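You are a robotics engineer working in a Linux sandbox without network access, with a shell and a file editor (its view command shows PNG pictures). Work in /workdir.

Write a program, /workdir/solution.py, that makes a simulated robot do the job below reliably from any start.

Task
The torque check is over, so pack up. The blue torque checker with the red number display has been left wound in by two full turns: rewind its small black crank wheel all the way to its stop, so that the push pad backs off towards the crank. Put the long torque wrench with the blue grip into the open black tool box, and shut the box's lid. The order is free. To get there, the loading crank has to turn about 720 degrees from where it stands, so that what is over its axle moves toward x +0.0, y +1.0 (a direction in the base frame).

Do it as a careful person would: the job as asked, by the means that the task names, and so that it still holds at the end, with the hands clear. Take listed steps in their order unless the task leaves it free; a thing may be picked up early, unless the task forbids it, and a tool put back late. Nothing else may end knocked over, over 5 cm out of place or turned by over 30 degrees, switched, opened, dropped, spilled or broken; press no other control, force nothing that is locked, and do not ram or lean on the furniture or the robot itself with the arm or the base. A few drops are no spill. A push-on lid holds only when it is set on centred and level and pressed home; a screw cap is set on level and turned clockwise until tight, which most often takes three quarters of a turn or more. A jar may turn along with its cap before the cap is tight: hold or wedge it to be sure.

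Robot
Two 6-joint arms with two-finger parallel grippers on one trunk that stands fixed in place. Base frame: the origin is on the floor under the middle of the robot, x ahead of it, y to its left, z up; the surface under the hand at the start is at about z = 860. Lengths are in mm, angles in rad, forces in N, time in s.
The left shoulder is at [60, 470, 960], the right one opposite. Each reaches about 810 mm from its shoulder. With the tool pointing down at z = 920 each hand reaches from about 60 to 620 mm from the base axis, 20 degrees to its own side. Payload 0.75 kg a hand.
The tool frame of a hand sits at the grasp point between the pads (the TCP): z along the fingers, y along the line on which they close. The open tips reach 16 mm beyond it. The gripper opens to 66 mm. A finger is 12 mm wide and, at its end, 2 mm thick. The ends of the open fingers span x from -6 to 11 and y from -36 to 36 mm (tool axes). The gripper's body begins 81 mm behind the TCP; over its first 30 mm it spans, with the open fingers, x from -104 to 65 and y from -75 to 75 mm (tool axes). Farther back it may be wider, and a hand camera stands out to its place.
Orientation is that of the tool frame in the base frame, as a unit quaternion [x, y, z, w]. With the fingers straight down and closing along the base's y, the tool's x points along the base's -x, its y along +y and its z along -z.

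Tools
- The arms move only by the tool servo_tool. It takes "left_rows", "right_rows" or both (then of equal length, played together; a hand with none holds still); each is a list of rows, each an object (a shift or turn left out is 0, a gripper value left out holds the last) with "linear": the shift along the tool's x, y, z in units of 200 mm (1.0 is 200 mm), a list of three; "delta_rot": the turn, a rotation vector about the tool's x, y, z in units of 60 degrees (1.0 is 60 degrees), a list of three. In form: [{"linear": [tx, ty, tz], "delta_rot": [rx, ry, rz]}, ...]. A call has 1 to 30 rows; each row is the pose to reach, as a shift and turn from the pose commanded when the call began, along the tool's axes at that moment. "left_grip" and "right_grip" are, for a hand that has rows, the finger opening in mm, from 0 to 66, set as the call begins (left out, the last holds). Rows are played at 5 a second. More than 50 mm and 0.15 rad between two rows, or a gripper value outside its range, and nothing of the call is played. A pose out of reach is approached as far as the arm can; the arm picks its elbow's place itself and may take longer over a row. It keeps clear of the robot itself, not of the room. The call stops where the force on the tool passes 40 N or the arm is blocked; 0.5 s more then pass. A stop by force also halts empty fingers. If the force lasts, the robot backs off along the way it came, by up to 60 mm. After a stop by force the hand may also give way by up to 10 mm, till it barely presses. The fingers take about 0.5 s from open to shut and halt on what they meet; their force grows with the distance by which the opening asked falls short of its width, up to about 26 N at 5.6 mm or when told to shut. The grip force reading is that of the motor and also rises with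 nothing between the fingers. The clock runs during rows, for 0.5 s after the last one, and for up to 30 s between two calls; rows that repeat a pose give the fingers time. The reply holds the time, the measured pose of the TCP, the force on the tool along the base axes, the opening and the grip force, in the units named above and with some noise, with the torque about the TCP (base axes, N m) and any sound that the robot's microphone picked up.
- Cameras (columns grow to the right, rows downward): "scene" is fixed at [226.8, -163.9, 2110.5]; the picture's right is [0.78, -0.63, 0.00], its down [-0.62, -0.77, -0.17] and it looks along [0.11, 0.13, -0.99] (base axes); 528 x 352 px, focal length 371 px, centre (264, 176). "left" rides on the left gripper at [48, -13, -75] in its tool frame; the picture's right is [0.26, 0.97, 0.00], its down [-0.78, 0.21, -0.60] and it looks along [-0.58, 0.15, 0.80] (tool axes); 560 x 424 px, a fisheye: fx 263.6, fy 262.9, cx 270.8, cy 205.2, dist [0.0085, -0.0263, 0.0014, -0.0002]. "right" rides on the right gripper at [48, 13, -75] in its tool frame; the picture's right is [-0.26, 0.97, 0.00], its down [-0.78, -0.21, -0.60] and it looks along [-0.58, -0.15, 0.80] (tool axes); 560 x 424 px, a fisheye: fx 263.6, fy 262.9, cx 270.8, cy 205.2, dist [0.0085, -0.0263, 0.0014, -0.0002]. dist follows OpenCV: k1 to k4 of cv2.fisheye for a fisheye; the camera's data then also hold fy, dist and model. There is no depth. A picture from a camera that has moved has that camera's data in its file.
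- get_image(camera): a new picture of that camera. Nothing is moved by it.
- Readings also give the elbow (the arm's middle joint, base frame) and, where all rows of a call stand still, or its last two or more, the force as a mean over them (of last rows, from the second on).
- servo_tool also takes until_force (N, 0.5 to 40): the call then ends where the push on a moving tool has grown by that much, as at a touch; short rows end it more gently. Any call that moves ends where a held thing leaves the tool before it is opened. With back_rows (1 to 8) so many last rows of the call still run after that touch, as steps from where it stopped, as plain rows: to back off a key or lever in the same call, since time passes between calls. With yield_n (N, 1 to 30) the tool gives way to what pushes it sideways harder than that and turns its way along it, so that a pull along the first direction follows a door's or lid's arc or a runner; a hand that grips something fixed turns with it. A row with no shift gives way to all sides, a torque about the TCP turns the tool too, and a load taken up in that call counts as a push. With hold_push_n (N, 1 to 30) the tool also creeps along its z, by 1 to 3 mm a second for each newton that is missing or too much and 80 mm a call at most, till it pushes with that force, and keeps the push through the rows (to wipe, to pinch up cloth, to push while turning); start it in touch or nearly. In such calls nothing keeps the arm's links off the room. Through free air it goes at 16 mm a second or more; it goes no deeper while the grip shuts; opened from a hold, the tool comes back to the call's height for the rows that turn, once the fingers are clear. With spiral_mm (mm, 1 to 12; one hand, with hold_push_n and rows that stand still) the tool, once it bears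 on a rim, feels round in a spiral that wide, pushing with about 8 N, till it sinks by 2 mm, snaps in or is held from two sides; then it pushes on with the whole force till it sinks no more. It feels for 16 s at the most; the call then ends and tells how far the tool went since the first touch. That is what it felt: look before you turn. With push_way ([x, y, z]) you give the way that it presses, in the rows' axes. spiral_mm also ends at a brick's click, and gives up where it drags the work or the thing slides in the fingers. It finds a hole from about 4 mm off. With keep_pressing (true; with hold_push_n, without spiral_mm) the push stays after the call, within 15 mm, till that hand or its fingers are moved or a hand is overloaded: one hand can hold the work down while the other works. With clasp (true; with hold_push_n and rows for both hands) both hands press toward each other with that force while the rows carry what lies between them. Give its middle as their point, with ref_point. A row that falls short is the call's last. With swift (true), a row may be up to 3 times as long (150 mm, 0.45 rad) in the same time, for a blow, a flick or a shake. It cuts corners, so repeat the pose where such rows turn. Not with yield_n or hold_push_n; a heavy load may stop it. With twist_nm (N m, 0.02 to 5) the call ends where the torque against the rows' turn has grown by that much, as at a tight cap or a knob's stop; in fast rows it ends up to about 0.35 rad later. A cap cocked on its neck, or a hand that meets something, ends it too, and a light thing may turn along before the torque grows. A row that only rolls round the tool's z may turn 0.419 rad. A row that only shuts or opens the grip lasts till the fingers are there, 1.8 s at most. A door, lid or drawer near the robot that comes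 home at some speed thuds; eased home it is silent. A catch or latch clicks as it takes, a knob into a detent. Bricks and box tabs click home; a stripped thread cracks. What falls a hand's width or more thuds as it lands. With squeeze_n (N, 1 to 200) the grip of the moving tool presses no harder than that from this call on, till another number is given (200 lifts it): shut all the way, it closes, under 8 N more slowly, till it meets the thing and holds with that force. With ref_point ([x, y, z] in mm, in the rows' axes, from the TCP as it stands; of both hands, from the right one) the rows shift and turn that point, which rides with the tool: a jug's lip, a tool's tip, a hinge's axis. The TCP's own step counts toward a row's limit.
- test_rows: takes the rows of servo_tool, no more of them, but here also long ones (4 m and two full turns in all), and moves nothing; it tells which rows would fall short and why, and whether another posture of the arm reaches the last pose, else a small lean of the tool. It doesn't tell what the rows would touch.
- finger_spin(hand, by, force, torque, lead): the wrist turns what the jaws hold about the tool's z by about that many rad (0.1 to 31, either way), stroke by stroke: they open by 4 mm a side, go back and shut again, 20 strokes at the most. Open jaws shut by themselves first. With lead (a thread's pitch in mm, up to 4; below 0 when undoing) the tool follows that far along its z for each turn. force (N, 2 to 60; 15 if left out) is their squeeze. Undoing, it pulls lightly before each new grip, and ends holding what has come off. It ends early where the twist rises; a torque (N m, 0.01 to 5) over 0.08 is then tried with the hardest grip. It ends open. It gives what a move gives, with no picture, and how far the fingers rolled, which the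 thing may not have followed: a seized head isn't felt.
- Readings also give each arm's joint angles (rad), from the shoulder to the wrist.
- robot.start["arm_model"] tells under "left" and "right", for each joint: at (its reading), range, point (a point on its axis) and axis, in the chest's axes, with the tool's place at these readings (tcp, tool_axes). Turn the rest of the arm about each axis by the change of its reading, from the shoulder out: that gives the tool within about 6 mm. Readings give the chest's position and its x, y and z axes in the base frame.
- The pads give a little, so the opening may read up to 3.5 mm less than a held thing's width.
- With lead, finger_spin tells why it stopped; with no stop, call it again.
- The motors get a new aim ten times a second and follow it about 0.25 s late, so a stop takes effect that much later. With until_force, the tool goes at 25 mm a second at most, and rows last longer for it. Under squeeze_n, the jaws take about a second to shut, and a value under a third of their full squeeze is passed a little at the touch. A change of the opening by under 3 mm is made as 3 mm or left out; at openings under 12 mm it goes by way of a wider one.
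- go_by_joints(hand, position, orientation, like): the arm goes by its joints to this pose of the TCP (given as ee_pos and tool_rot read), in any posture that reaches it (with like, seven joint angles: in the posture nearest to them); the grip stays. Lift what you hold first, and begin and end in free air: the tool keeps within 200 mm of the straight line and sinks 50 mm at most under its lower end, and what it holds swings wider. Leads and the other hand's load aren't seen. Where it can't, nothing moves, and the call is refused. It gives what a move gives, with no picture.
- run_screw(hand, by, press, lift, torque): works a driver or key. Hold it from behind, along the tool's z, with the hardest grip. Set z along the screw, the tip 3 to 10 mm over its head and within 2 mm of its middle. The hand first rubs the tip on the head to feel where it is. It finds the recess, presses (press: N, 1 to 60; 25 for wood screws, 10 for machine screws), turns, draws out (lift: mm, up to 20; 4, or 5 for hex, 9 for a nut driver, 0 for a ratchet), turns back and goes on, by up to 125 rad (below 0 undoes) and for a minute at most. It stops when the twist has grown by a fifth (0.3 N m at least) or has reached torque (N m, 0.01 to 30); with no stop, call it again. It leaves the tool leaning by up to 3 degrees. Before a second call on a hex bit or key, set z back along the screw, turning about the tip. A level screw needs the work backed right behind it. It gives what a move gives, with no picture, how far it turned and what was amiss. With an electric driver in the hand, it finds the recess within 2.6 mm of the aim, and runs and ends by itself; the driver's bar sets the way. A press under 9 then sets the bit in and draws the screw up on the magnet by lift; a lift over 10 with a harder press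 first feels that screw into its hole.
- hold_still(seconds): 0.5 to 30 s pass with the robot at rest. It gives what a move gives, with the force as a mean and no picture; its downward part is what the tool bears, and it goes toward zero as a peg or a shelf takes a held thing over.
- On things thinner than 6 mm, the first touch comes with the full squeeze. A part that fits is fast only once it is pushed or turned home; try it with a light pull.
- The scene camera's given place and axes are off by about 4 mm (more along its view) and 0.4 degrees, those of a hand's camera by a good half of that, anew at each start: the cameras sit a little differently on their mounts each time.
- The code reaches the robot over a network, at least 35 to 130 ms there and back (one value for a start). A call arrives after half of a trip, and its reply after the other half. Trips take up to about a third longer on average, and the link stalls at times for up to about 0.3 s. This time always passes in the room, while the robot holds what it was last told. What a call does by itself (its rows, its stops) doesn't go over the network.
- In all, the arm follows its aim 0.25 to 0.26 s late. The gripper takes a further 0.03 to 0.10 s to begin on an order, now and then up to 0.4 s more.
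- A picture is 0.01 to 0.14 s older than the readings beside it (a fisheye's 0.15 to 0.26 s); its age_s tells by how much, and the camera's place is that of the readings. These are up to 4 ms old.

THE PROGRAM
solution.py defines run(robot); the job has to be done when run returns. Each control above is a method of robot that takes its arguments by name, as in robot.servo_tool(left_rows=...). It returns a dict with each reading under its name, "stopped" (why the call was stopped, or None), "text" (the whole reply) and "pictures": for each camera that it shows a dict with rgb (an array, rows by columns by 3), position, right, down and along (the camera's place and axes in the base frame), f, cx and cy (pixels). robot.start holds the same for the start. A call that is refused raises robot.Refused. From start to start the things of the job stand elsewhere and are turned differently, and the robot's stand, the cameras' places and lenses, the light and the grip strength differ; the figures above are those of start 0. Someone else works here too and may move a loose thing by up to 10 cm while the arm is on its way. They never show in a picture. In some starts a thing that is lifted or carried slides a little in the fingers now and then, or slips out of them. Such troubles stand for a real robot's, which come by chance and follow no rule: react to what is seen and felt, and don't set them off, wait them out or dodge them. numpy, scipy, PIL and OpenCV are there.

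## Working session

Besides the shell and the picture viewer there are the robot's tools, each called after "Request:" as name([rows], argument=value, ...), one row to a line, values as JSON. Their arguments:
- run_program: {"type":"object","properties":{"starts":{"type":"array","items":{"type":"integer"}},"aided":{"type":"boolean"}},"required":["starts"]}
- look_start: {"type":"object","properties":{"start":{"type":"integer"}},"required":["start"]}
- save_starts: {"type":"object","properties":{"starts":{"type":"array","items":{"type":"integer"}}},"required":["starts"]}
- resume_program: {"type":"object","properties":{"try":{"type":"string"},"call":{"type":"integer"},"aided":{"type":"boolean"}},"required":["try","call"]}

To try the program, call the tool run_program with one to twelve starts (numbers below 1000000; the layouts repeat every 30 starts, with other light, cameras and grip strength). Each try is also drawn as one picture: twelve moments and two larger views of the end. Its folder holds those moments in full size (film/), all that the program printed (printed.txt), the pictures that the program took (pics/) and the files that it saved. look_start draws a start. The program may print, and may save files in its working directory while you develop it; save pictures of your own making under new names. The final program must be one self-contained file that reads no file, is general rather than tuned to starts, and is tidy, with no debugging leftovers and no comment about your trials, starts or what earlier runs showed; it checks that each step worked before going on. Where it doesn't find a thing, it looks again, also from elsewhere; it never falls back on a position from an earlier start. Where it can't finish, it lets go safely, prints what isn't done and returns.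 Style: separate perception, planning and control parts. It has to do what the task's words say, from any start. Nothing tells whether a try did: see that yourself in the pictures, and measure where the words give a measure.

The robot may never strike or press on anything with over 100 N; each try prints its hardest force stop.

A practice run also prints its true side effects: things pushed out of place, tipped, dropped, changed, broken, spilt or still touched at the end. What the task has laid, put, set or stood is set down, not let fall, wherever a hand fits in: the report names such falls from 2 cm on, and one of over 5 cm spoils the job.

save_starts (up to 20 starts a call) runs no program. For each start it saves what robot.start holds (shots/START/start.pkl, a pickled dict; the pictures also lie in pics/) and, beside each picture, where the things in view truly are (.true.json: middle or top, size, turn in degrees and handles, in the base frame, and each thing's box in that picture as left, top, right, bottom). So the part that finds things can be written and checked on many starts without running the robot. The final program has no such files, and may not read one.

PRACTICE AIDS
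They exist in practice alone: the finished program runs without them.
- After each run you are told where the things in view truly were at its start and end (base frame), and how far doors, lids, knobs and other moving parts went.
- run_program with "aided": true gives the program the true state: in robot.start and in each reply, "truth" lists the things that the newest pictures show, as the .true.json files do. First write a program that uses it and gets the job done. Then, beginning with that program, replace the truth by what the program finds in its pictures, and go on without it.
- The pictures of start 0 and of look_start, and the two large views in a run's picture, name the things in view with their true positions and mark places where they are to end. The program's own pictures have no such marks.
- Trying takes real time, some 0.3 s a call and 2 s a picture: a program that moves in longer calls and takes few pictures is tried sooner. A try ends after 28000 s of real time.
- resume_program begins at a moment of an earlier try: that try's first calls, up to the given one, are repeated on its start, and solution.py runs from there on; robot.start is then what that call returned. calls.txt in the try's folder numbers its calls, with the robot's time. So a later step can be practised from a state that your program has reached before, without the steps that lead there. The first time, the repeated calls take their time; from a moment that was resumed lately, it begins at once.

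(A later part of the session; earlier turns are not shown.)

```bash
cd /workdir; cat src/a_geometry.py src/b_things.py src/c_perception.py
```

```text
"""Packs up a torque checking bench: wrench into the tool box, lid shut, crank wound back.

Lengths are in mm and angles in rad, in the robot's base frame. Poses are 4x4 matrices.
"""
from contextlib import contextmanager
from dataclasses import dataclass, replace

import cv2
import numpy as np
from scipy.spatial.transform import Rotation

rad = np.radians
X, Y, Z = np.eye(3)


class Trouble(Exception):
    """A step did not work."""


# ======================================================================================
# Geometry
# ======================================================================================

def unit(v):
    v = np.asarray(v, float)
    return v / np.maximum(np.linalg.norm(v, axis=-1, keepdims=True), 1e-9)


def wrap(angle):
    return (angle + np.pi) % (2 * np.pi) - np.pi


def frame(position=(0, 0, 0), rotation=np.eye(3)):
    """Pose(s) from position(s) and rotation matrix(es)."""
    position, rotation = np.asarray(position, float), np.asarray(rotation, float)
    pose = np.zeros(np.broadcast_shapes(position.shape[:-1], rotation.shape[:-2]) + (4, 4))
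    pose[..., :3, :3], pose[..., :3, 3], pose[..., 3, 3] = rotation, position, 1
    return pose


def spin(vector):
    """Rotation matrix(es) of rotation vector(s)."""
    vector = np.asarray(vector, float)
    return Rotation.from_rotvec(vector.reshape(-1, 3)).as_matrix().reshape(vector.shape + (3,))


def turn(axis, angle):
    """Rotation matrix(es) about one axis."""
    return spin(np.multiply.outer(angle, axis))


def rotation_vector(rotation):
    return Rotation.from_matrix(rotation).as_rotvec()


def carry(pose, points):
    """Points (..., n, 3) given in the frame(s) `pose`, in the parent frame."""
    return points @ np.swapaxes(pose[..., :3, :3], -1, -2) + pose[..., None, :3, 3]


def shifted(pose, offset):
    return frame(pose[..., :3, 3] + offset, pose[..., :3, :3])


def flat_pose(x, y, z, yaw):
    return frame(np.stack(np.broadcast_arrays(x, y, z), -1), turn(Z, yaw))


def heading(pose):
    return np.arctan2(pose[..., 1, 0], pose[..., 0, 0])


def pose_line(start, end, step, step_turn=0.08):
    """Evenly spaced poses after `start`, up to and including `end`."""
    shift = end[:3, 3] - start[:3, 3]
    swing = rotation_vector(end[:3, :3] @ start[:3, :3].T)
    count = int(max(1, np.ceil(np.linalg.norm(shift) / step), np.ceil(np.linalg.norm(swing) / step_turn)))
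    part = np.arange(1, count + 1)[:, None] / count
    return frame(start[:3, 3] + part * shift, spin(part * swing) @ start[:3, :3])


def pose_way(corners, step, step_turn=0.08):
    """Closely spaced poses through the corners, from the first to the last."""
    legs = [pose_line(start, end, step, step_turn) for start, end in zip(corners, corners[1:])]
    return np.concatenate([corners[:1], *legs])


def lattice(*axes):
    """All combinations of the values on the axes, one per row."""
    return np.stack(np.meshgrid(*axes, indexing="ij"), -1).reshape(-1, len(axes))


POINTING_DOWN = np.column_stack([-X, Y, -Z])
# ======================================================================================
# The things of the job: their shapes and where they stand
# ======================================================================================

BENCH = 860.0


def blocks(pose, *extents):
    """Solid blocks given by their (x0, x1, y0, y1, z0, z1) in a frame, as (pose, half size) pairs."""
    spans = np.array(extents, float).reshape(-1, 3, 2)
    return [(pose @ frame(span.mean(1)), (span[:, 1] - span[:, 0]) / 2) for span in spans]


@dataclass(frozen=True)
class Box:
    """The tool box. Its frame lies on the bench under its middle, y pointing at the hinge.

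    The lid's frame lies on the hinge; the shut lid reaches out along -y and rises along z.
    """
    pose: np.ndarray
    lid: float

    HALF_LENGTH, HALF_WIDTH, RIM, FLOOR = 198.0, 102.0, 123.0, 4.0
    FLOOR_HALF_LENGTH, FLOOR_HALF_WIDTH = 188.5, 92.5
    HINGE = np.array([0.0, 106.0, 124.0])
    LID_FRONT, LID_TOP = -209.0, 52.0
    WIDE_OPEN, FALLS_FROM, ON_CATCH = rad([105, 70, 2.2])
    BODY_SOLIDS = 5

    @property
    def is_open(self):
        return self.lid > self.ON_CATCH

    def lid_pose(self, angle=None):
        return self.pose @ frame(self.HINGE, turn(-X, self.lid if angle is None else angle))

    def solids(self):
        a, b, h, front, top = self.HALF_LENGTH, self.HALF_WIDTH, self.RIM, self.LID_FRONT, self.LID_TOP
        body = blocks(self.pose, (-a - 3, a + 3, -b - 5, -b + 3, 0, h), (-a - 3, a + 3, b - 3, b + 3, 0, h),
                      (-a - 3, -a + 3, -b, b, 0, h), (a - 3, a + 3, -b, b, 0, h), (-a, a, -b, b, 0, self.FLOOR))
        lid = blocks(self.lid_pose(), (-a, a, front, 0, top - 4, top), (-a, a, front - 4, front + 3, -6, top - 6),
                     (-a - 3, -a + 3, front, 0, 0, top), (a - 3, a + 3, front, 0, 0, top),
                     (-a, a, -6, 0, 0, top), (-80, 80, -122, -92, top, top + 35))
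        return body + lid

    def holds(self, points):
        """Tells for each point whether it lies within the walls."""
        return (np.abs(carry(np.linalg.inv(self.pose), points)[..., :2]) < (self.HALF_LENGTH, self.HALF_WIDTH)).all(-1)


@dataclass(frozen=True)
class Wrench:
    """The torque wrench. Its frame lies in its middle, x pointing at the blue grip."""
    pose: np.ndarray

    HALF_LENGTH, RADIUS, SHAFT_RADIUS, GRIP_FROM, HEAD_TO = 166.0, 13.0, 8.0, 57.0, -138.0
    BALANCE = 3.0

    def ends(self):
        return carry(self.pose, np.outer([-1, 1], X) * self.HALF_LENGTH)

    def solids(self):
        a, r = self.HALF_LENGTH, self.RADIUS
        return blocks(self.pose, (-a, a, -r, r, -r, r))


@dataclass(frozen=True)
class Checker:
    """The torque checker. Its frame lies on the crank's axle, x pointing along it into the checker.

    The crank's angle counts from the peg being on top, in the sense that winds the pad back.
    """
    pose: np.ndarray

    THROW, PEG_RADIUS, PEG_SPAN = 35.0, 8.0, (-68.0, -16.0)
    WHEEL_RADIUS, WHEEL_SPAN = 43.4, (-16.0, -5.3)
    PLATE = (39.0, 234.0, -116.0, 375.0, -53.0, -16.7)
    BEARING = (49.0, 77.5, -24.7, 24.7, -16.7, 13.0)
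    ANVIL = (126.0, 149.4, -24.7, 24.7, -16.7, 13.0)
    DISPLAY = (175.0, 240.0, 55.0, 285.0, -25.0, 95.0)
    RAILS, RAIL_RADIUS = ((83.4, -6.0), (129.6, -6.0)), 3.1
    AXLE_HEIGHT = 55.0

    @classmethod
    def peg(cls, angle, x):
        """Point(s) on the peg's axis, in the checker's frame."""
        return np.stack(np.broadcast_arrays(x, cls.THROW * np.sin(angle), cls.THROW * np.cos(angle)), -1)

    def solids(self, with_crank=True):
        r = self.WHEEL_RADIUS
        crank = [(self.PEG_SPAN[0], 55, -r, r, -r, r)] if with_crank else []
        return blocks(self.pose, self.PLATE, (49, 160, -45, 345, -25, 25), self.DISPLAY, *crank)

    def surroundings(self):
        """The walls and cabinets behind and beside it."""
        return blocks(self.pose, (275, 2000, -2000, 2000, -500, 2000), (-2000, 2000, 520, 2000, -500, 2000))


BENCH_SOLIDS = blocks(np.eye(4), (-2000, 2000, -2000, 2000, 0, BENCH))


def solids_of(*things):
    """The solids of those things whose place is known."""
    return [solid for thing in things if thing is not None for solid in thing.solids()]


def moved(before, after):
    """Tells whether two sightings of a thing differ by more than the cameras' errors."""
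    return (np.linalg.norm(after.pose[:3, 3] - before.pose[:3, 3]) > 10
            or abs(wrap(heading(after.pose) - heading(before.pose))) > rad(4))
# ======================================================================================
# Perception: outlines of the things are fitted to the edges in the pictures
# ======================================================================================

COOL, BLUE, LIGHT = range(3)
MARK = np.dtype([("at", "f4", 3), ("along", "f4", 3), ("out", "f4", 3), ("faces", "f4", (2, 3)),
                 ("radius", "f4"), ("depth", "f4"), ("shade", "i4"), ("weight", "f4")])


def marks(at, along, out, shade, weight=1.0, faces=0, radius=0, depth=25):
    """Places on an outline where a shade is stronger inside than outside (weaker if weight < 0).

    The outline runs `radius` beside `at`, on the side `out`, and the inside is at least `depth` wide.
    Where the normals of two `faces` are given, it is an outline only while just one of them is seen.
    """
    made = np.zeros(len(at), MARK)
    for name, value in zip(MARK.names, (at, along, out, faces, radius, depth, shade, weight)):
        made[name] = value
    return made


def edge(start, end, out, shade, count, **options):
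    start, end = np.array(start, float), np.array(end, float)
    part = (np.arange(count)[:, None] + 0.5) / count
    return marks(start + part * (end - start), unit(end - start), out, shade, **options)


def rod(start, end, radius, shade, count, **options):
    side = np.cross(Z, np.subtract(end, start))
    return np.concatenate([edge(start, end, way * side, shade, count, radius=radius, depth=radius, **options)
                           for way in (-1, 1)])


def rod_end(middle, radius, facing, shade, count, with_face=True, **options):
    """The round edge at an end of a rod that lies along x; the shade may or may not cover the end's face."""
    radial = turn(X, np.arange(count) * 2 * np.pi / count) @ Z
    faces = np.stack([radial, np.broadcast_to(facing * X if with_face else -Z, radial.shape)], 1)
    return marks(middle + radius * radial, np.cross(X, radial), facing * X + with_face * radial, shade,
                 faces=faces, **options)


def block_outline(extent, shade, spacing, rounding=0.0, **options):
    low, high = np.reshape(extent, (3, 2)).T + np.array([[rounding], [-rounding]])
    made = []
    for axis, first, second in lattice(range(3), (-1, 1), (-1, 1)):
        faces = np.eye(3)[[axis - 1, axis - 2]] * [[first], [second]]
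        start = np.where(faces.sum(0) > 0, high, low)
        length = high[axis] - low[axis]
        made.append(edge(start, start + length * np.eye(3)[axis], faces.sum(0), shade, int(np.ceil(length / spacing)),
                         faces=faces, radius=rounding, **options))
    return np.concatenate(made)


def patch_outline(middle, half_a, half_b, shade, counts, **options):
    """The border of a flat rectangle."""
    return np.concatenate([edge(middle + way * out - along, middle + way * out + along, way * out, shade, count, **options)
                           for along, out, count in ((half_a, half_b, counts[0]), (half_b, half_a, counts[1]))
                           for way in (-1, 1)])


def crosses(eye, points, solids, spheres):
    """Tells for each point whether a solid or a sphere lies between it and the eye."""
    rays, hit = points - eye, np.zeros(len(points), bool)
    for pose, half in solids:
        start, ray = (eye - pose[:3, 3]) @ pose[:3, :3], rays @ pose[:3, :3] + 1e-9
        near, far = np.sort([(-half - start) / ray, (half - start) / ray], axis=0)
        hit |= np.maximum(near.max(1), 0) < np.minimum(far.min(1), 1)
    offsets = spheres[:, :3] - eye
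    part = np.clip(rays @ offsets.T / (rays ** 2).sum(1)[:, None], 0, 1)
    return hit | (np.linalg.norm(part[..., None] * rays[:, None] - offsets, axis=-1) < spheres[:, 3]).any(1)


class View:
    """A picture with its camera, and the spheres that cover the robot's own parts in front of it."""
    FISHEYE_CIRCLE = 1.03

    def __init__(self, picture, robot_spheres):
        self.picture, self.robot_spheres = picture, robot_spheres
        self.pose = frame(picture["position"], np.column_stack([picture[k] for k in ("right", "down", "along")]))
        self.fisheye = picture.get("model") == "fisheye"
        self.reaches, self.sharpness = ((14, 9, 6, 4, 2.5), 2) if self.fisheye else ((4, 3, 2, 1.5), 1.2)
        rgb = picture["rgb"].astype(np.float32)
        rgb *= 170 / max(np.percentile(rgb.mean(2), 85), 90)
        cool = rgb[..., 2] - rgb[..., 0]
        self.shades = np.stack([cool / 22, np.clip(cool - 4, 0, 50) / 10, np.sqrt(rgb.mean(2)) / 0.9])
        self.blurred = {}

    def pixels(self, points):
        """Columns and rows of points in the camera's frame."""
        x, y, z = np.moveaxis(points, -1, 0)
        camera = self.picture
        if self.fisheye:
            off_axis = np.hypot(x, y) + 1e-6
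            angle = np.arctan2(off_axis, z)
            scale = angle * np.polyval([*camera["dist"][::-1], 1], angle ** 2) / off_axis
        else:
            scale = 1 / np.maximum(z, 1)
        return camera["cx"] + camera["f"] * scale * x, camera["cy"] + camera.get("fy", camera["f"]) * scale * y

    def shows(self, column, row):
        height, width = self.shades.shape[1:]
        inside = (column > 1) & (column < width - 2) & (row > 1) & (row < height - 2)
        if self.fisheye:
            inside &= np.hypot(column - self.picture["cx"], row - self.picture["cy"]) < self.FISHEYE_CIRCLE * self.picture["f"]
        return inside

    def sample(self, shade, column, row, blur):
        if blur not in self.blurred:
            self.blurred[blur] = np.vstack([cv2.GaussianBlur(layer, (0, 0), blur) for layer in self.shades])
        return cv2.remap(self.blurred[blur], np.float32(column), np.float32(row + shade * self.shades.shape[1]),
                         cv2.INTER_LINEAR)

    def look_up(self, layer, points):
        """A layer's values at points in the base frame; 0 outside the picture."""
        column, row = self.pixels(carry(np.linalg.inv(self.pose), points))
        shown = self.shows(column, row)
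        return layer[np.int32(row * shown + 0.5), np.int32(column * shown + 0.5)] * shown

    def flanks(self, poses, outline, reach):
        """The pixels `reach` inside and outside each mark for each pose, and the weights of the marks in view."""
        seen = np.float32(np.linalg.inv(self.pose) @ poses)
        axes = np.swapaxes(seen[:, :3, :3], 1, 2)
        rays = outline["at"] + (axes @ seen[:, :3, 3:])[:, None, :, 0]
        across = unit(np.cross(outline["along"], rays)).astype(np.float32)
        across *= np.where(np.einsum("nmi,mi->nm", across, outline["out"]) < 0, -1, 1)[..., None]
        step = np.linalg.norm(rays, axis=-1) * np.float32(reach / self.picture["f"])
        inside, outside = (np.array(self.pixels((rays + across * (outline["radius"] + offset)[..., None]) @ axes))
                           for offset in (-np.minimum(step, outline["depth"]), step))
        counts = np.einsum("nmi,mki->nmk", rays, outline["faces"]).prod(-1) <= 0
        return inside, outside, counts * self.shows(*inside) * self.shows(*outside) * np.abs(outline["weight"])

    def agreement(self, poses, outline, reach):
        """For each pose and mark: the contrast found within `reach` pixels (-1 to 1), and the mark's weight."""
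        *flanks, weight = self.flanks(poses, outline, reach)
        inside, outside = (self.sample(outline["shade"], *pixels, max(0.6, reach / 2.5)) for pixels in flanks)
        contrast = (inside - outside) * np.sign(outline["weight"])
        return contrast / (np.abs(contrast) + 1), weight

    def misses(self, poses, outline, reach):
        """For each pose, by how many pixels the marks miss the edges that lie within `reach` at the first pose."""
        inside, outside, weight = self.flanks(poses, outline, 1)
        at, normal = (inside + outside) / 2, unit((outside - inside)[:, 0].T).T
        offsets = np.arange(-reach, reach + 0.1, 0.25)
        before, after = (self.sample(outline["shade"], *(at[:, :1] + normal[:, None] * (offsets[:, None] + side)), 0.6)
                         for side in (-0.8, 0.8))
        contrast = (before - after) * np.sign(outline["weight"])
        found = offsets[contrast.argmax(0)]
        clear = (weight[0] > 0) & (contrast.max(0) > 0.4) & (np.abs(found) < reach)
        return (np.einsum("inm,im->nm", at - at[:, :1], normal) - found)[:, clear]

    def unhidden(self, pose, outline, solids):
        """The marks that neither the solids nor the robot hide."""
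        eye, points = self.pose[:3, 3], carry(pose, outline["at"])
        points = points + unit(eye - points) * (14 + 1.5 * outline["radius"][:, None])
        return outline[~crosses(eye, points, solids, self.robot_spheres)]


@dataclass(frozen=True)
class Fit:
    """Fitted values, the weight of the marks in view, and how well these agree with the picture."""
    values: np.ndarray
    weight: float
    quality: float

    @property
    def merit(self):
        return self.weight * (self.quality - 0.15)


def tally(view, poses, outlines, reach):
    """For each guess, its summed agreement and the summed weight; `poses` holds all guesses for each outline."""
    total = np.zeros((2, len(poses[0])))
    for part_poses, outline in zip(poses, outlines):
        if len(outline):
            contrast, weight = view.agreement(part_poses, outline, reach)
            total += (contrast * weight).sum(1), weight.sum(1)
    return total


def likely_guesses(view, model, guesses, spacing, count):
    """The best of many rough guesses, which lie `spacing` apart, and no two of them alike."""
    if not len(guesses):
        return []
    outlines = [outline[::2] for outline in model.outlines]
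    score = np.concatenate([tally(view, model.poses(some), outlines, view.reaches[0])[0]
                            for some in np.array_split(guesses, 1 + len(guesses) // 2000)])
    best = []
    for _ in range(count):
        best.append(guesses[np.argmax(score)])
        score[(np.abs(guesses - best[-1]) <= 2.5 * np.array(spacing)).all(1)] = -np.inf
    return best


def visible_outlines(view, model, values):
    solids = model.solids(values)
    return [view.unhidden(pose, outline, solids) for pose, outline in zip(model.poses(values), model.outlines)]


def rated(view, model, values):
    score, weight = tally(view, model.poses(values[None]), visible_outlines(view, model, values), view.sharpness)[:, 0]
    return Fit(values, weight, score / max(weight, 1))


def close_in(view, model, guess, spread, reaches):
    """Improves a guess by drawing ever closer samples around the best ones so far."""
    rng = np.random.default_rng(0)
    mean, scatter, free = guess, np.diag(spread ** 2), np.count_nonzero(spread)
    count = 250 * free
    for reach in reaches:
        outlines = visible_outlines(view, model, mean)
        for _ in range(2 + free // 2):
            samples = rng.multivariate_normal(mean, scatter, count, method="eigh")
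            score = tally(view, model.poses(samples), outlines, reach)[0]
            score -= 0.15 * (((samples - guess) / np.maximum(spread, 1e-9)) ** 2).sum(1)
            best = samples[np.argsort(-score)[:5 * free]]
            scatter = 0.3 * scatter + 0.7 * (best - mean).T @ (best - mean) / len(best)
            mean, count = best.mean(0), 40 * free
    return mean


def snap(view, model, guess, spread, start):
    """Draws the outlines on to the nearest edges by robust least squares, with the guess as a prior."""
    nudges = np.vstack([np.zeros(len(guess)), 0.01 * np.eye(len(guess))])
    change = (start - guess) / np.maximum(spread, 1e-9)
    for reach in np.repeat(view.reaches[1:], 3):
        parts = zip(model.poses(guess + (change + nudges) * spread), visible_outlines(view, model, guess + change * spread))
        miss = np.hstack([np.empty((len(nudges), 0))]
                         + [view.misses(poses, outline, reach) for poses, outline in parts if len(outline)])
        slope = (miss[1:] - miss[0]) / 0.01
        weighted = slope / (1 + (3 * miss[0] / reach) ** 2)
        change -= np.linalg.solve(weighted @ slope.T + np.eye(len(guess)), weighted @ miss[0] + change)
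    return guess + change * spread


def best_fit(view, model, guesses, spread):
    """Fits the model from each guess, whose values may be off by about `spread`, and returns the best fit.

    Blur widens the reach of a fit but hides thin lines, so it is tried both with and without.
    """
    fits, spread = [], np.array(spread, float)
    for guess in np.array(guesses, float):
        starts = np.array([close_in(view, model, guess, spread, reaches) for reaches in (view.reaches, view.reaches[-2:])])
        start = max(starts, key=lambda values: rated(view, model, values).merit)
        fits.append(rated(view, model, snap(view, model, guess, spread, start)))
    return max(fits, key=lambda fit: fit.merit, default=Fit(None, 0.0, 0.0))
```

```bash
cd /workdir; cat src/cc_models.py src/cd_finders.py
```

```text
class OpenBoxModel:
    """Values: x, y, heading, lid angle."""
    LEAST_WEIGHT = 60

    def __init__(self):
        a, b, front, rounding = Box.HALF_LENGTH, Box.HALF_WIDTH, Box.LID_FRONT, 12
        walls = block_outline((-a, a, -b, b, 0, Box.RIM), COOL, 28)
        walls["at"] *= np.where(walls["at"][:, 2:] < 1, (0.985, 0.94, 1), 1)
        body = [walls[(walls["at"][:, 1] < b) | (walls["at"][:, 2] < Box.RIM)],
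                patch_outline(Box.FLOOR * Z, Box.FLOOR_HALF_LENGTH * X, Box.FLOOR_HALF_WIDTH * Y, LIGHT, (14, 8))]
        top = block_outline((-a, a, front, 0, -rounding, Box.LID_TOP), COOL, 28, rounding)
        lid = [top[(top["at"][:, 2] > 1) & (top["at"][:, 1] < -rounding - 1)]]
        for way in (-1, 1):
            latch = way * 113
            body.append(rod((latch - 20, -b - 4, 119), (latch + 20, -b - 4, 119), 3, LIGHT, 2))
            lid.append(patch_outline(np.array([latch, front - 1, 5.5]), 20 * X, 17.5 * Z, LIGHT, (3, 3), weight=1.5, depth=16))
            lid.append(edge((way * a, -10, 0), (way * a, front + 10, 0), (way, 0, -1), COOL, 7, faces=(way * X, -Z)))
        self.outlines = [np.concatenate(body), np.concatenate(lid)]

    @staticmethod
    def thing(values):
        x, y, yaw, lid = np.moveaxis(values, -1, 0)
        return Box(flat_pose(x, y, BENCH, yaw), np.clip(lid, Box.FALLS_FROM - 0.2, Box.WIDE_OPEN + 0.05))

    def poses(self, values):
        box = self.thing(values)
        return box.pose, box.lid_pose()

    def solids(self, values):
        return self.thing(values).solids()


class ShutBoxModel:
    """Values: x, y, heading. Lid and body show as one block, which looks the same from both sides."""
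    LEAST_WEIGHT = 35

    def __init__(self):
        a, b, top = Box.HALF_LENGTH, Box.HALF_WIDTH, Box.RIM + Box.LID_TOP
        block = block_outline((-a, a, -b, b, 0, top), COOL, 20, rounding=12)
        block["at"] *= np.where(block["at"][:, 2:] < 13, (0.985, 0.94, 1), 1)
        handle = patch_outline((top + 5) * Z, 85 * X, 13 * Y, LIGHT, (10, 3), weight=-1, depth=3)
        self.outlines = [np.concatenate([block[block["along"][:, 2] == 0], handle])]

    @staticmethod
    def thing(values):
        x, y, yaw = np.moveaxis(values, -1, 0)
        return Box(flat_pose(x, y, BENCH, yaw), Box.ON_CATCH)

    def poses(self, values):
        return [self.thing(values).pose]

    def solids(self, values):
        return []


class WrenchModel:
    """Values: x, y, z, heading and pitch in the frame `base`.

    Chrome is cooler than the bench and lighter than the box. Its flanks mirror the ground, so it looks slim.
    """

    def __init__(self, chrome, around=(), base=np.eye(4)):
        self.around, self.base = list(around), base
        end, grip, head, radius = Wrench.HALF_LENGTH - 2, Wrench.GRIP_FROM, Wrench.HEAD_TO, Wrench.RADIUS - 0.5
        shaft, side = (Wrench.SHAFT_RADIUS - 1, 13) if chrome == COOL else (3.5, 9)
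        self.outlines = [np.concatenate([
            rod(grip * X, end * X, radius, BLUE, 10), rod(head * X, grip * X, shaft, chrome, 16),
            rod_end(end * X, radius, 1, BLUE, 12, False), rod_end(grip * X, radius, -1, BLUE, 24, False),
            patch_outline((head - 13, 0, side), side * X, side * Y, chrome, (3, 3), depth=side)])]

    def thing(self, values):
        return Wrench(self.base @ frame(values[..., :3], turn(Z, values[..., 3]) @ turn(Y, values[..., 4])))

    def poses(self, values):
        return [self.thing(values).pose]

    def solids(self, values):
        return self.around


class HeldWrenchModel(WrenchModel):
    """Values: how far it is slid along its shaft, shifted aside and up, and tipped about the place of the grasp."""

    def thing(self, values):
        slide, aside, up, tip = np.moveaxis(values, -1, 0)
        pivot = frame(np.stack([np.full_like(up, Wrench.BALANCE), aside, up], -1), turn(Y, tip))
        return Wrench(self.base @ pivot @ frame(np.multiply.outer(slide - Wrench.BALANCE, X)))


class CheckerModel:
    """Values: x, y, z, heading."""

    def __init__(self, around):
        self.around = list(around)
        face, back = Checker.WHEEL_SPAN
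        outline = [block_outline(Checker.PLATE, COOL, 14)]
        for x, facing, shade in ((face, -1, LIGHT), (back, 1, LIGHT), (back, 1, BLUE)):
            outline.append(rod_end(x * X, Checker.WHEEL_RADIUS, facing, shade, 48, weight=-1.2, depth=8))
        for front, rear, _, half, _, top in (Checker.BEARING, Checker.ANVIL):
            outline.append(patch_outline((front + rear) / 2 * X + top * Z, (rear - front) / 2 * X, half * Y, BLUE, (4, 6),
                                         weight=-1, depth=14))
        outline += [rod((x, 40, z), (x, 280, z), Checker.RAIL_RADIUS, BLUE, 10, weight=-1) for x, z in Checker.RAILS]
        self.outlines = [np.concatenate(outline)]

    @staticmethod
    def thing(values):
        return Checker(flat_pose(*np.moveaxis(values, -1, 0)))

    def poses(self, values):
        return [self.thing(values).pose]

    def solids(self, values):
        wheel = [(*Checker.WHEEL_SPAN, -y, y, -z, z) for y, z in ((38, 18), (30, 30), (18, 38))]
        return self.around + blocks(self.thing(values).pose, Checker.BEARING, Checker.ANVIL, Checker.DISPLAY, *wheel)


class Askew:
    """A model as a hand's camera sees it, with three more values: the hand is turned otherwise than it reads."""

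    def __init__(self, model, tool):
        self.model, self.outlines, self.pivot = model, model.outlines, tool[:3, 3]

    def skew(self, values):
        return frame(self.pivot, spin(values[..., -3:])) @ frame(-self.pivot)

    def poses(self, values):
        return [self.skew(values) @ pose for pose in self.model.poses(values[..., :-3])]

    def solids(self, values):
        return [(self.skew(values) @ pose, half) for pose, half in self.model.solids(values[:-3])]


# ---- finding things with the scene camera ----------------------------------------------

BENCH_X, BENCH_Y = (200, 760), (-700, 700)


def bench_guesses(view, layer, probes, suits, step, step_turn):
    """The places and headings (x, y, heading) on the bench where a layer's values at the probe points suit."""
    cells, guesses = lattice(np.arange(*BENCH_X, step), np.arange(*BENCH_Y, step), [0]), []
    for yaw in np.arange(0, 2 * np.pi, step_turn):
        values = view.look_up(layer, cells[:, None] + probes @ turn(Z, yaw).T)
        guesses.append(cells[suits(values)] + yaw * Z)
    return np.vstack(guesses)


def grey_layer(view):
    return (view.shades[COOL] > -1.5) & (view.shades[COOL] < 0.8)


def find_box(view, last=None):
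    """The box, open or shut, or None. `last` gives guesses too, and tells on which side a shut box is hinged."""
    opened, shut, step, step_turn = OpenBoxModel(), ShutBoxModel(), 18, rad(7.5)
    probes = lattice((-130, 0, 130), (-50, 50), [BENCH + 80])
    places = bench_guesses(view, grey_layer(view), probes, lambda grey: grey.mean(1) > 0.8, step, step_turn)
    open_guesses = likely_guesses(view, opened, np.insert(places, 3, Box.WIDE_OPEN, 1), (step, step, step_turn, 1), 4)
    shut_guesses = []
    if last is not None:
        place = (*last.pose[:2, 3], heading(last.pose))
        open_guesses += [(*place, lid) for lid in rad([105, 88, 70])]
        shut_guesses, places = [place], places[np.cos(places[:, 2] - place[2]) > 0]
    shut_guesses += likely_guesses(view, shut, places, (step, step, step_turn), 4)
    model, fit = opened, best_fit(view, opened, open_guesses, (12, 12, 0.08, 0.1))
    shut_fit = best_fit(view, shut, shut_guesses, (12, 12, 0.08))
    if fit.weight < opened.LEAST_WEIGHT or shut_fit.quality > 1.15 * fit.quality:
        model, fit = shut, shut_fit
    return model.thing(fit.values) if fit.quality > 0.38 and fit.weight >= model.LEAST_WEIGHT else None


def find_checker(view, around):
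    model, step, step_turn, height = CheckerModel(around), 14, rad(6), BENCH + Checker.AXLE_HEIGHT
    probes = lattice((60, 190), (-90, -45, 45, 90), [height + Checker.PLATE[-1]])
    places = bench_guesses(view, view.shades[BLUE] > 1, probes, lambda blue: blue.mean(1) > 0.3, step, step_turn)
    guesses = likely_guesses(view, model, np.insert(places, 2, height, 1), (step, step, 1, step_turn), 6)
    fit = best_fit(view, model, guesses, (10, 10, 0, 0.06))
    return model.thing(fit.values) if fit.quality > 0.3 else None


def find_wrench(view, box, around, last=None):
    """The wrench lying on the bench or in the box, or None. A hand may hide its grip, so `last` gives guesses too."""
    step, step_turn, height = 7, rad(4), BENCH + Wrench.RADIUS
    on_grip, beside_grip = [(90, 0), (140, 0)], [(90, -32), (90, 32), (140, -32), (140, 32), (35, 0), (195, 0)]
    places = bench_guesses(view, view.shades[BLUE], np.insert(on_grip + beside_grip, 2, height, 1),
                           lambda blue: blue[:, :2].max(1) > 2 * blue[:, 2:].max(1) + 0.6, step, step_turn)
    if last is not None:
        slid = carry(last.pose, lattice(*[np.arange(-105, 106, step)] * 2, [0]))
        places = np.vstack([places, np.insert(slid[:, :2], 2, heading(last.pose), 1)])
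    guesses = np.insert(places, [2, 3], (height, 0), 1)
    inside, fits = box.holds(carry(flat_pose(*guesses[:, :4].T), np.outer(np.linspace(-130, 130, 5), X))), []
    for chrome, some in ((COOL, guesses[~inside.any(1)]), (LIGHT, guesses[inside.all(1)] + (0, 0, box.FLOOR, 0, 0))):
        model = WrenchModel(chrome, around + box.solids())
        fits.append(best_fit(view, model, likely_guesses(view, model, some, (step, step, 1, step_turn, 1), 5),
                             (8, 8, 0, 0.08, 0)))
    fit = max(fits, key=lambda fit: fit.merit)
    return model.thing(fit.values) if fit.quality > 0.35 and fit.weight > 25 else None


def find_clutter(view, known):
    """Blocks around the small grey things on the bench that are none of the known solids."""
    step, height = 6, 66
    xs, ys = np.arange(*BENCH_X, step), np.arange(*BENCH_Y, step)
    cells = lattice(xs, ys, [BENCH + height / 2])
    grown = [(pose, half + 14) for pose, half in known]
    grey = view.look_up(grey_layer(view), cells) & ~crosses(view.pose[:3, 3], cells, grown, view.robot_spheres)
    grey = cv2.morphologyEx(np.uint8(grey).reshape(len(xs), len(ys)), cv2.MORPH_OPEN, np.ones((5, 5)))
    clutter = []
    for border in cv2.findContours(grey, cv2.RETR_EXTERNAL, cv2.CHAIN_APPROX_SIMPLE)[0]:
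        middle, size, degrees = cv2.minAreaRect(np.float32(border[:, 0, ::-1] * step + (xs[0], ys[0])))
        if max(size) < 220:
            x, y = np.divide(size, 2)
            clutter += blocks(flat_pose(*middle, BENCH, rad(degrees)), (-x, x, -y, y, 0, height))
    return clutter


def free_slides(view, wrench):
    """The shifts by which the lying wrench can slide over bare wood."""
    red, green, blue = np.moveaxis(cv2.blur(view.picture["rgb"], (2, 2)).astype(float), -1, 0)
    wood = (blue < 0.8 * red) & (green > 0.45 * (red + blue))
    size = np.array([Wrench.HALF_LENGTH, Wrench.RADIUS]) + 6
    footprint = lattice(np.linspace(-size[0], size[0], 30), np.linspace(-size[1], size[1], 4), [0])
    distance, bearing = lattice((45, 90), rad(np.arange(0, 360, 30))).T
    shifts = distance[:, None] * (turn(Z, bearing) @ X)
    swept = footprint + np.multiply.outer(np.linspace(0.1, 1, 10), shifts)[:, :, None]
    free = view.look_up(wood, carry(wrench.pose, swept)) | (np.abs(swept[..., :2]) < size + 3).all(-1)
    return shifts[(~free).sum((0, 2)) <= 3] @ wrench.pose[:3, :3].T


# ---- close looks with a hand's camera --------------------------------------------------

def align_view(view, tool, box):
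    """Turns a hand's camera to where it sees the open box in its known place, if it shows enough of it."""
    model, errors = Askew(OpenBoxModel(), tool), rad(np.arange(-9, 10, 1.5))
    place = np.array([*box.pose[:2, 3], heading(box.pose), box.lid])
    guesses = likely_guesses(view, model, lattice(*place[:, None], errors, errors, errors), (1, 1, 1, 1, *[rad(1.5)] * 3), 3)
    fit = best_fit(view, model, guesses, (6, 6, 0, 0.02, 0.03, 0.03, 0.03))
    if fit.quality > 0.28 and fit.weight > 25:
        view.pose = box.pose @ np.linalg.inv(model.poses(fit.values)[0]) @ view.pose


def sight_crank(view, tool, checker, around):
    """The checker where the arm's readings would have it, and its crank's angle; or None."""
    model, errors = Askew(CheckerModel(around), tool), rad(np.arange(-15, 16, 3))
    guesses, ray = [], unit(checker.pose[:3, 3] - view.pose[:3, 3])
    for farther in (-14, 0, 14):
        turned = lattice(*(checker.pose[:3, 3] + farther * ray)[:, None], [heading(checker.pose)], errors, errors, errors)
        guesses += likely_guesses(view, model, turned, (1, 1, 1, 1, *[rad(3)] * 3), 2)
    fit = best_fit(view, model, guesses, (8, 8, 8, 0, 0.04, 0.04, 0.04))
    if fit.quality < 0.4:
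        return None
    return CheckerModel.thing(fit.values[:-3]), peg_angle(view, model.poses(fit.values)[0])


def peg_angle(view, pose):
    """The crank's angle at which the picture shows the strongest streaks along the chrome peg."""
    angles = rad(np.arange(-180, 180, 2))
    axes = carry(pose, Checker.peg(angles[:, None], np.linspace(*Checker.PEG_SPAN, 16)[1:-1]))
    across = unit(np.cross(axes - view.pose[:3, 3], pose[:3, 0]))
    offsets = np.linspace(-1.25, 1.25, 21) * Checker.PEG_RADIUS
    profiles = view.look_up(view.shades[LIGHT], axes + np.multiply.outer(offsets, across)).mean(-1)
    streaks = np.abs(np.diff(profiles, axis=0)).sum(0)
    return angles[np.argmax(sum(np.roll(streaks, k) for k in range(-2, 3)))]


def sight_lying_wrench(view, wrench, chrome):
    """The wrench moved sideways and turned to where the arm's readings would have it, or None."""
    model, offsets, turns = WrenchModel(chrome, base=wrench.pose), np.arange(-36, 37, 6), rad(np.arange(-12, 13, 3))
    guesses = likely_guesses(view, model, lattice(offsets, offsets, [0], turns, turns[1::3]), (6, 6, 1, rad(3), 1), 4)
    fit = best_fit(view, model, guesses, (8, 8, 0, 0.05, 0.06))
    near = fit.quality > 0.3 and fit.weight > 25 and np.abs(fit.values[:2]).max() < 32
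    return model.thing(fit.values * (0, 1, 0, 1, 0)) if near else None


def held_wrench_droop(view, wrench):
    """By what angle the lifted wrench's grip hangs lower than expected; 0 if that can't be seen."""
    model = HeldWrenchModel(COOL, base=wrench.pose)
    guesses = lattice(np.arange(-40, 41, 5), [0], [0], rad(np.arange(-39, 40, 3)))
    fit = best_fit(view, model, likely_guesses(view, model, guesses, (5, 1, 1, rad(3)), 4), (5, 1.5, 2, 0.05))
    return fit.values[-1] if fit.quality > 0.15 else 0.0


def held_wrench_slide(view, wrench, around):
    """How far along its shaft the carried wrench is from where it is expected; 0 if that can't be seen."""
    model = WrenchModel(LIGHT, around, wrench.pose)
    guesses = lattice(np.arange(-48, 49, 4), np.arange(-24, 25, 4), [0], rad(np.arange(-10, 11, 2)), [0])
    fit = best_fit(view, model, likely_guesses(view, model, guesses, (4, 4, 1, rad(2), 1), 3), (6, 6, 0, 0.03, 0))
    return fit.values[0] if fit.quality > 0.35 and fit.weight > 20 else 0.0
```

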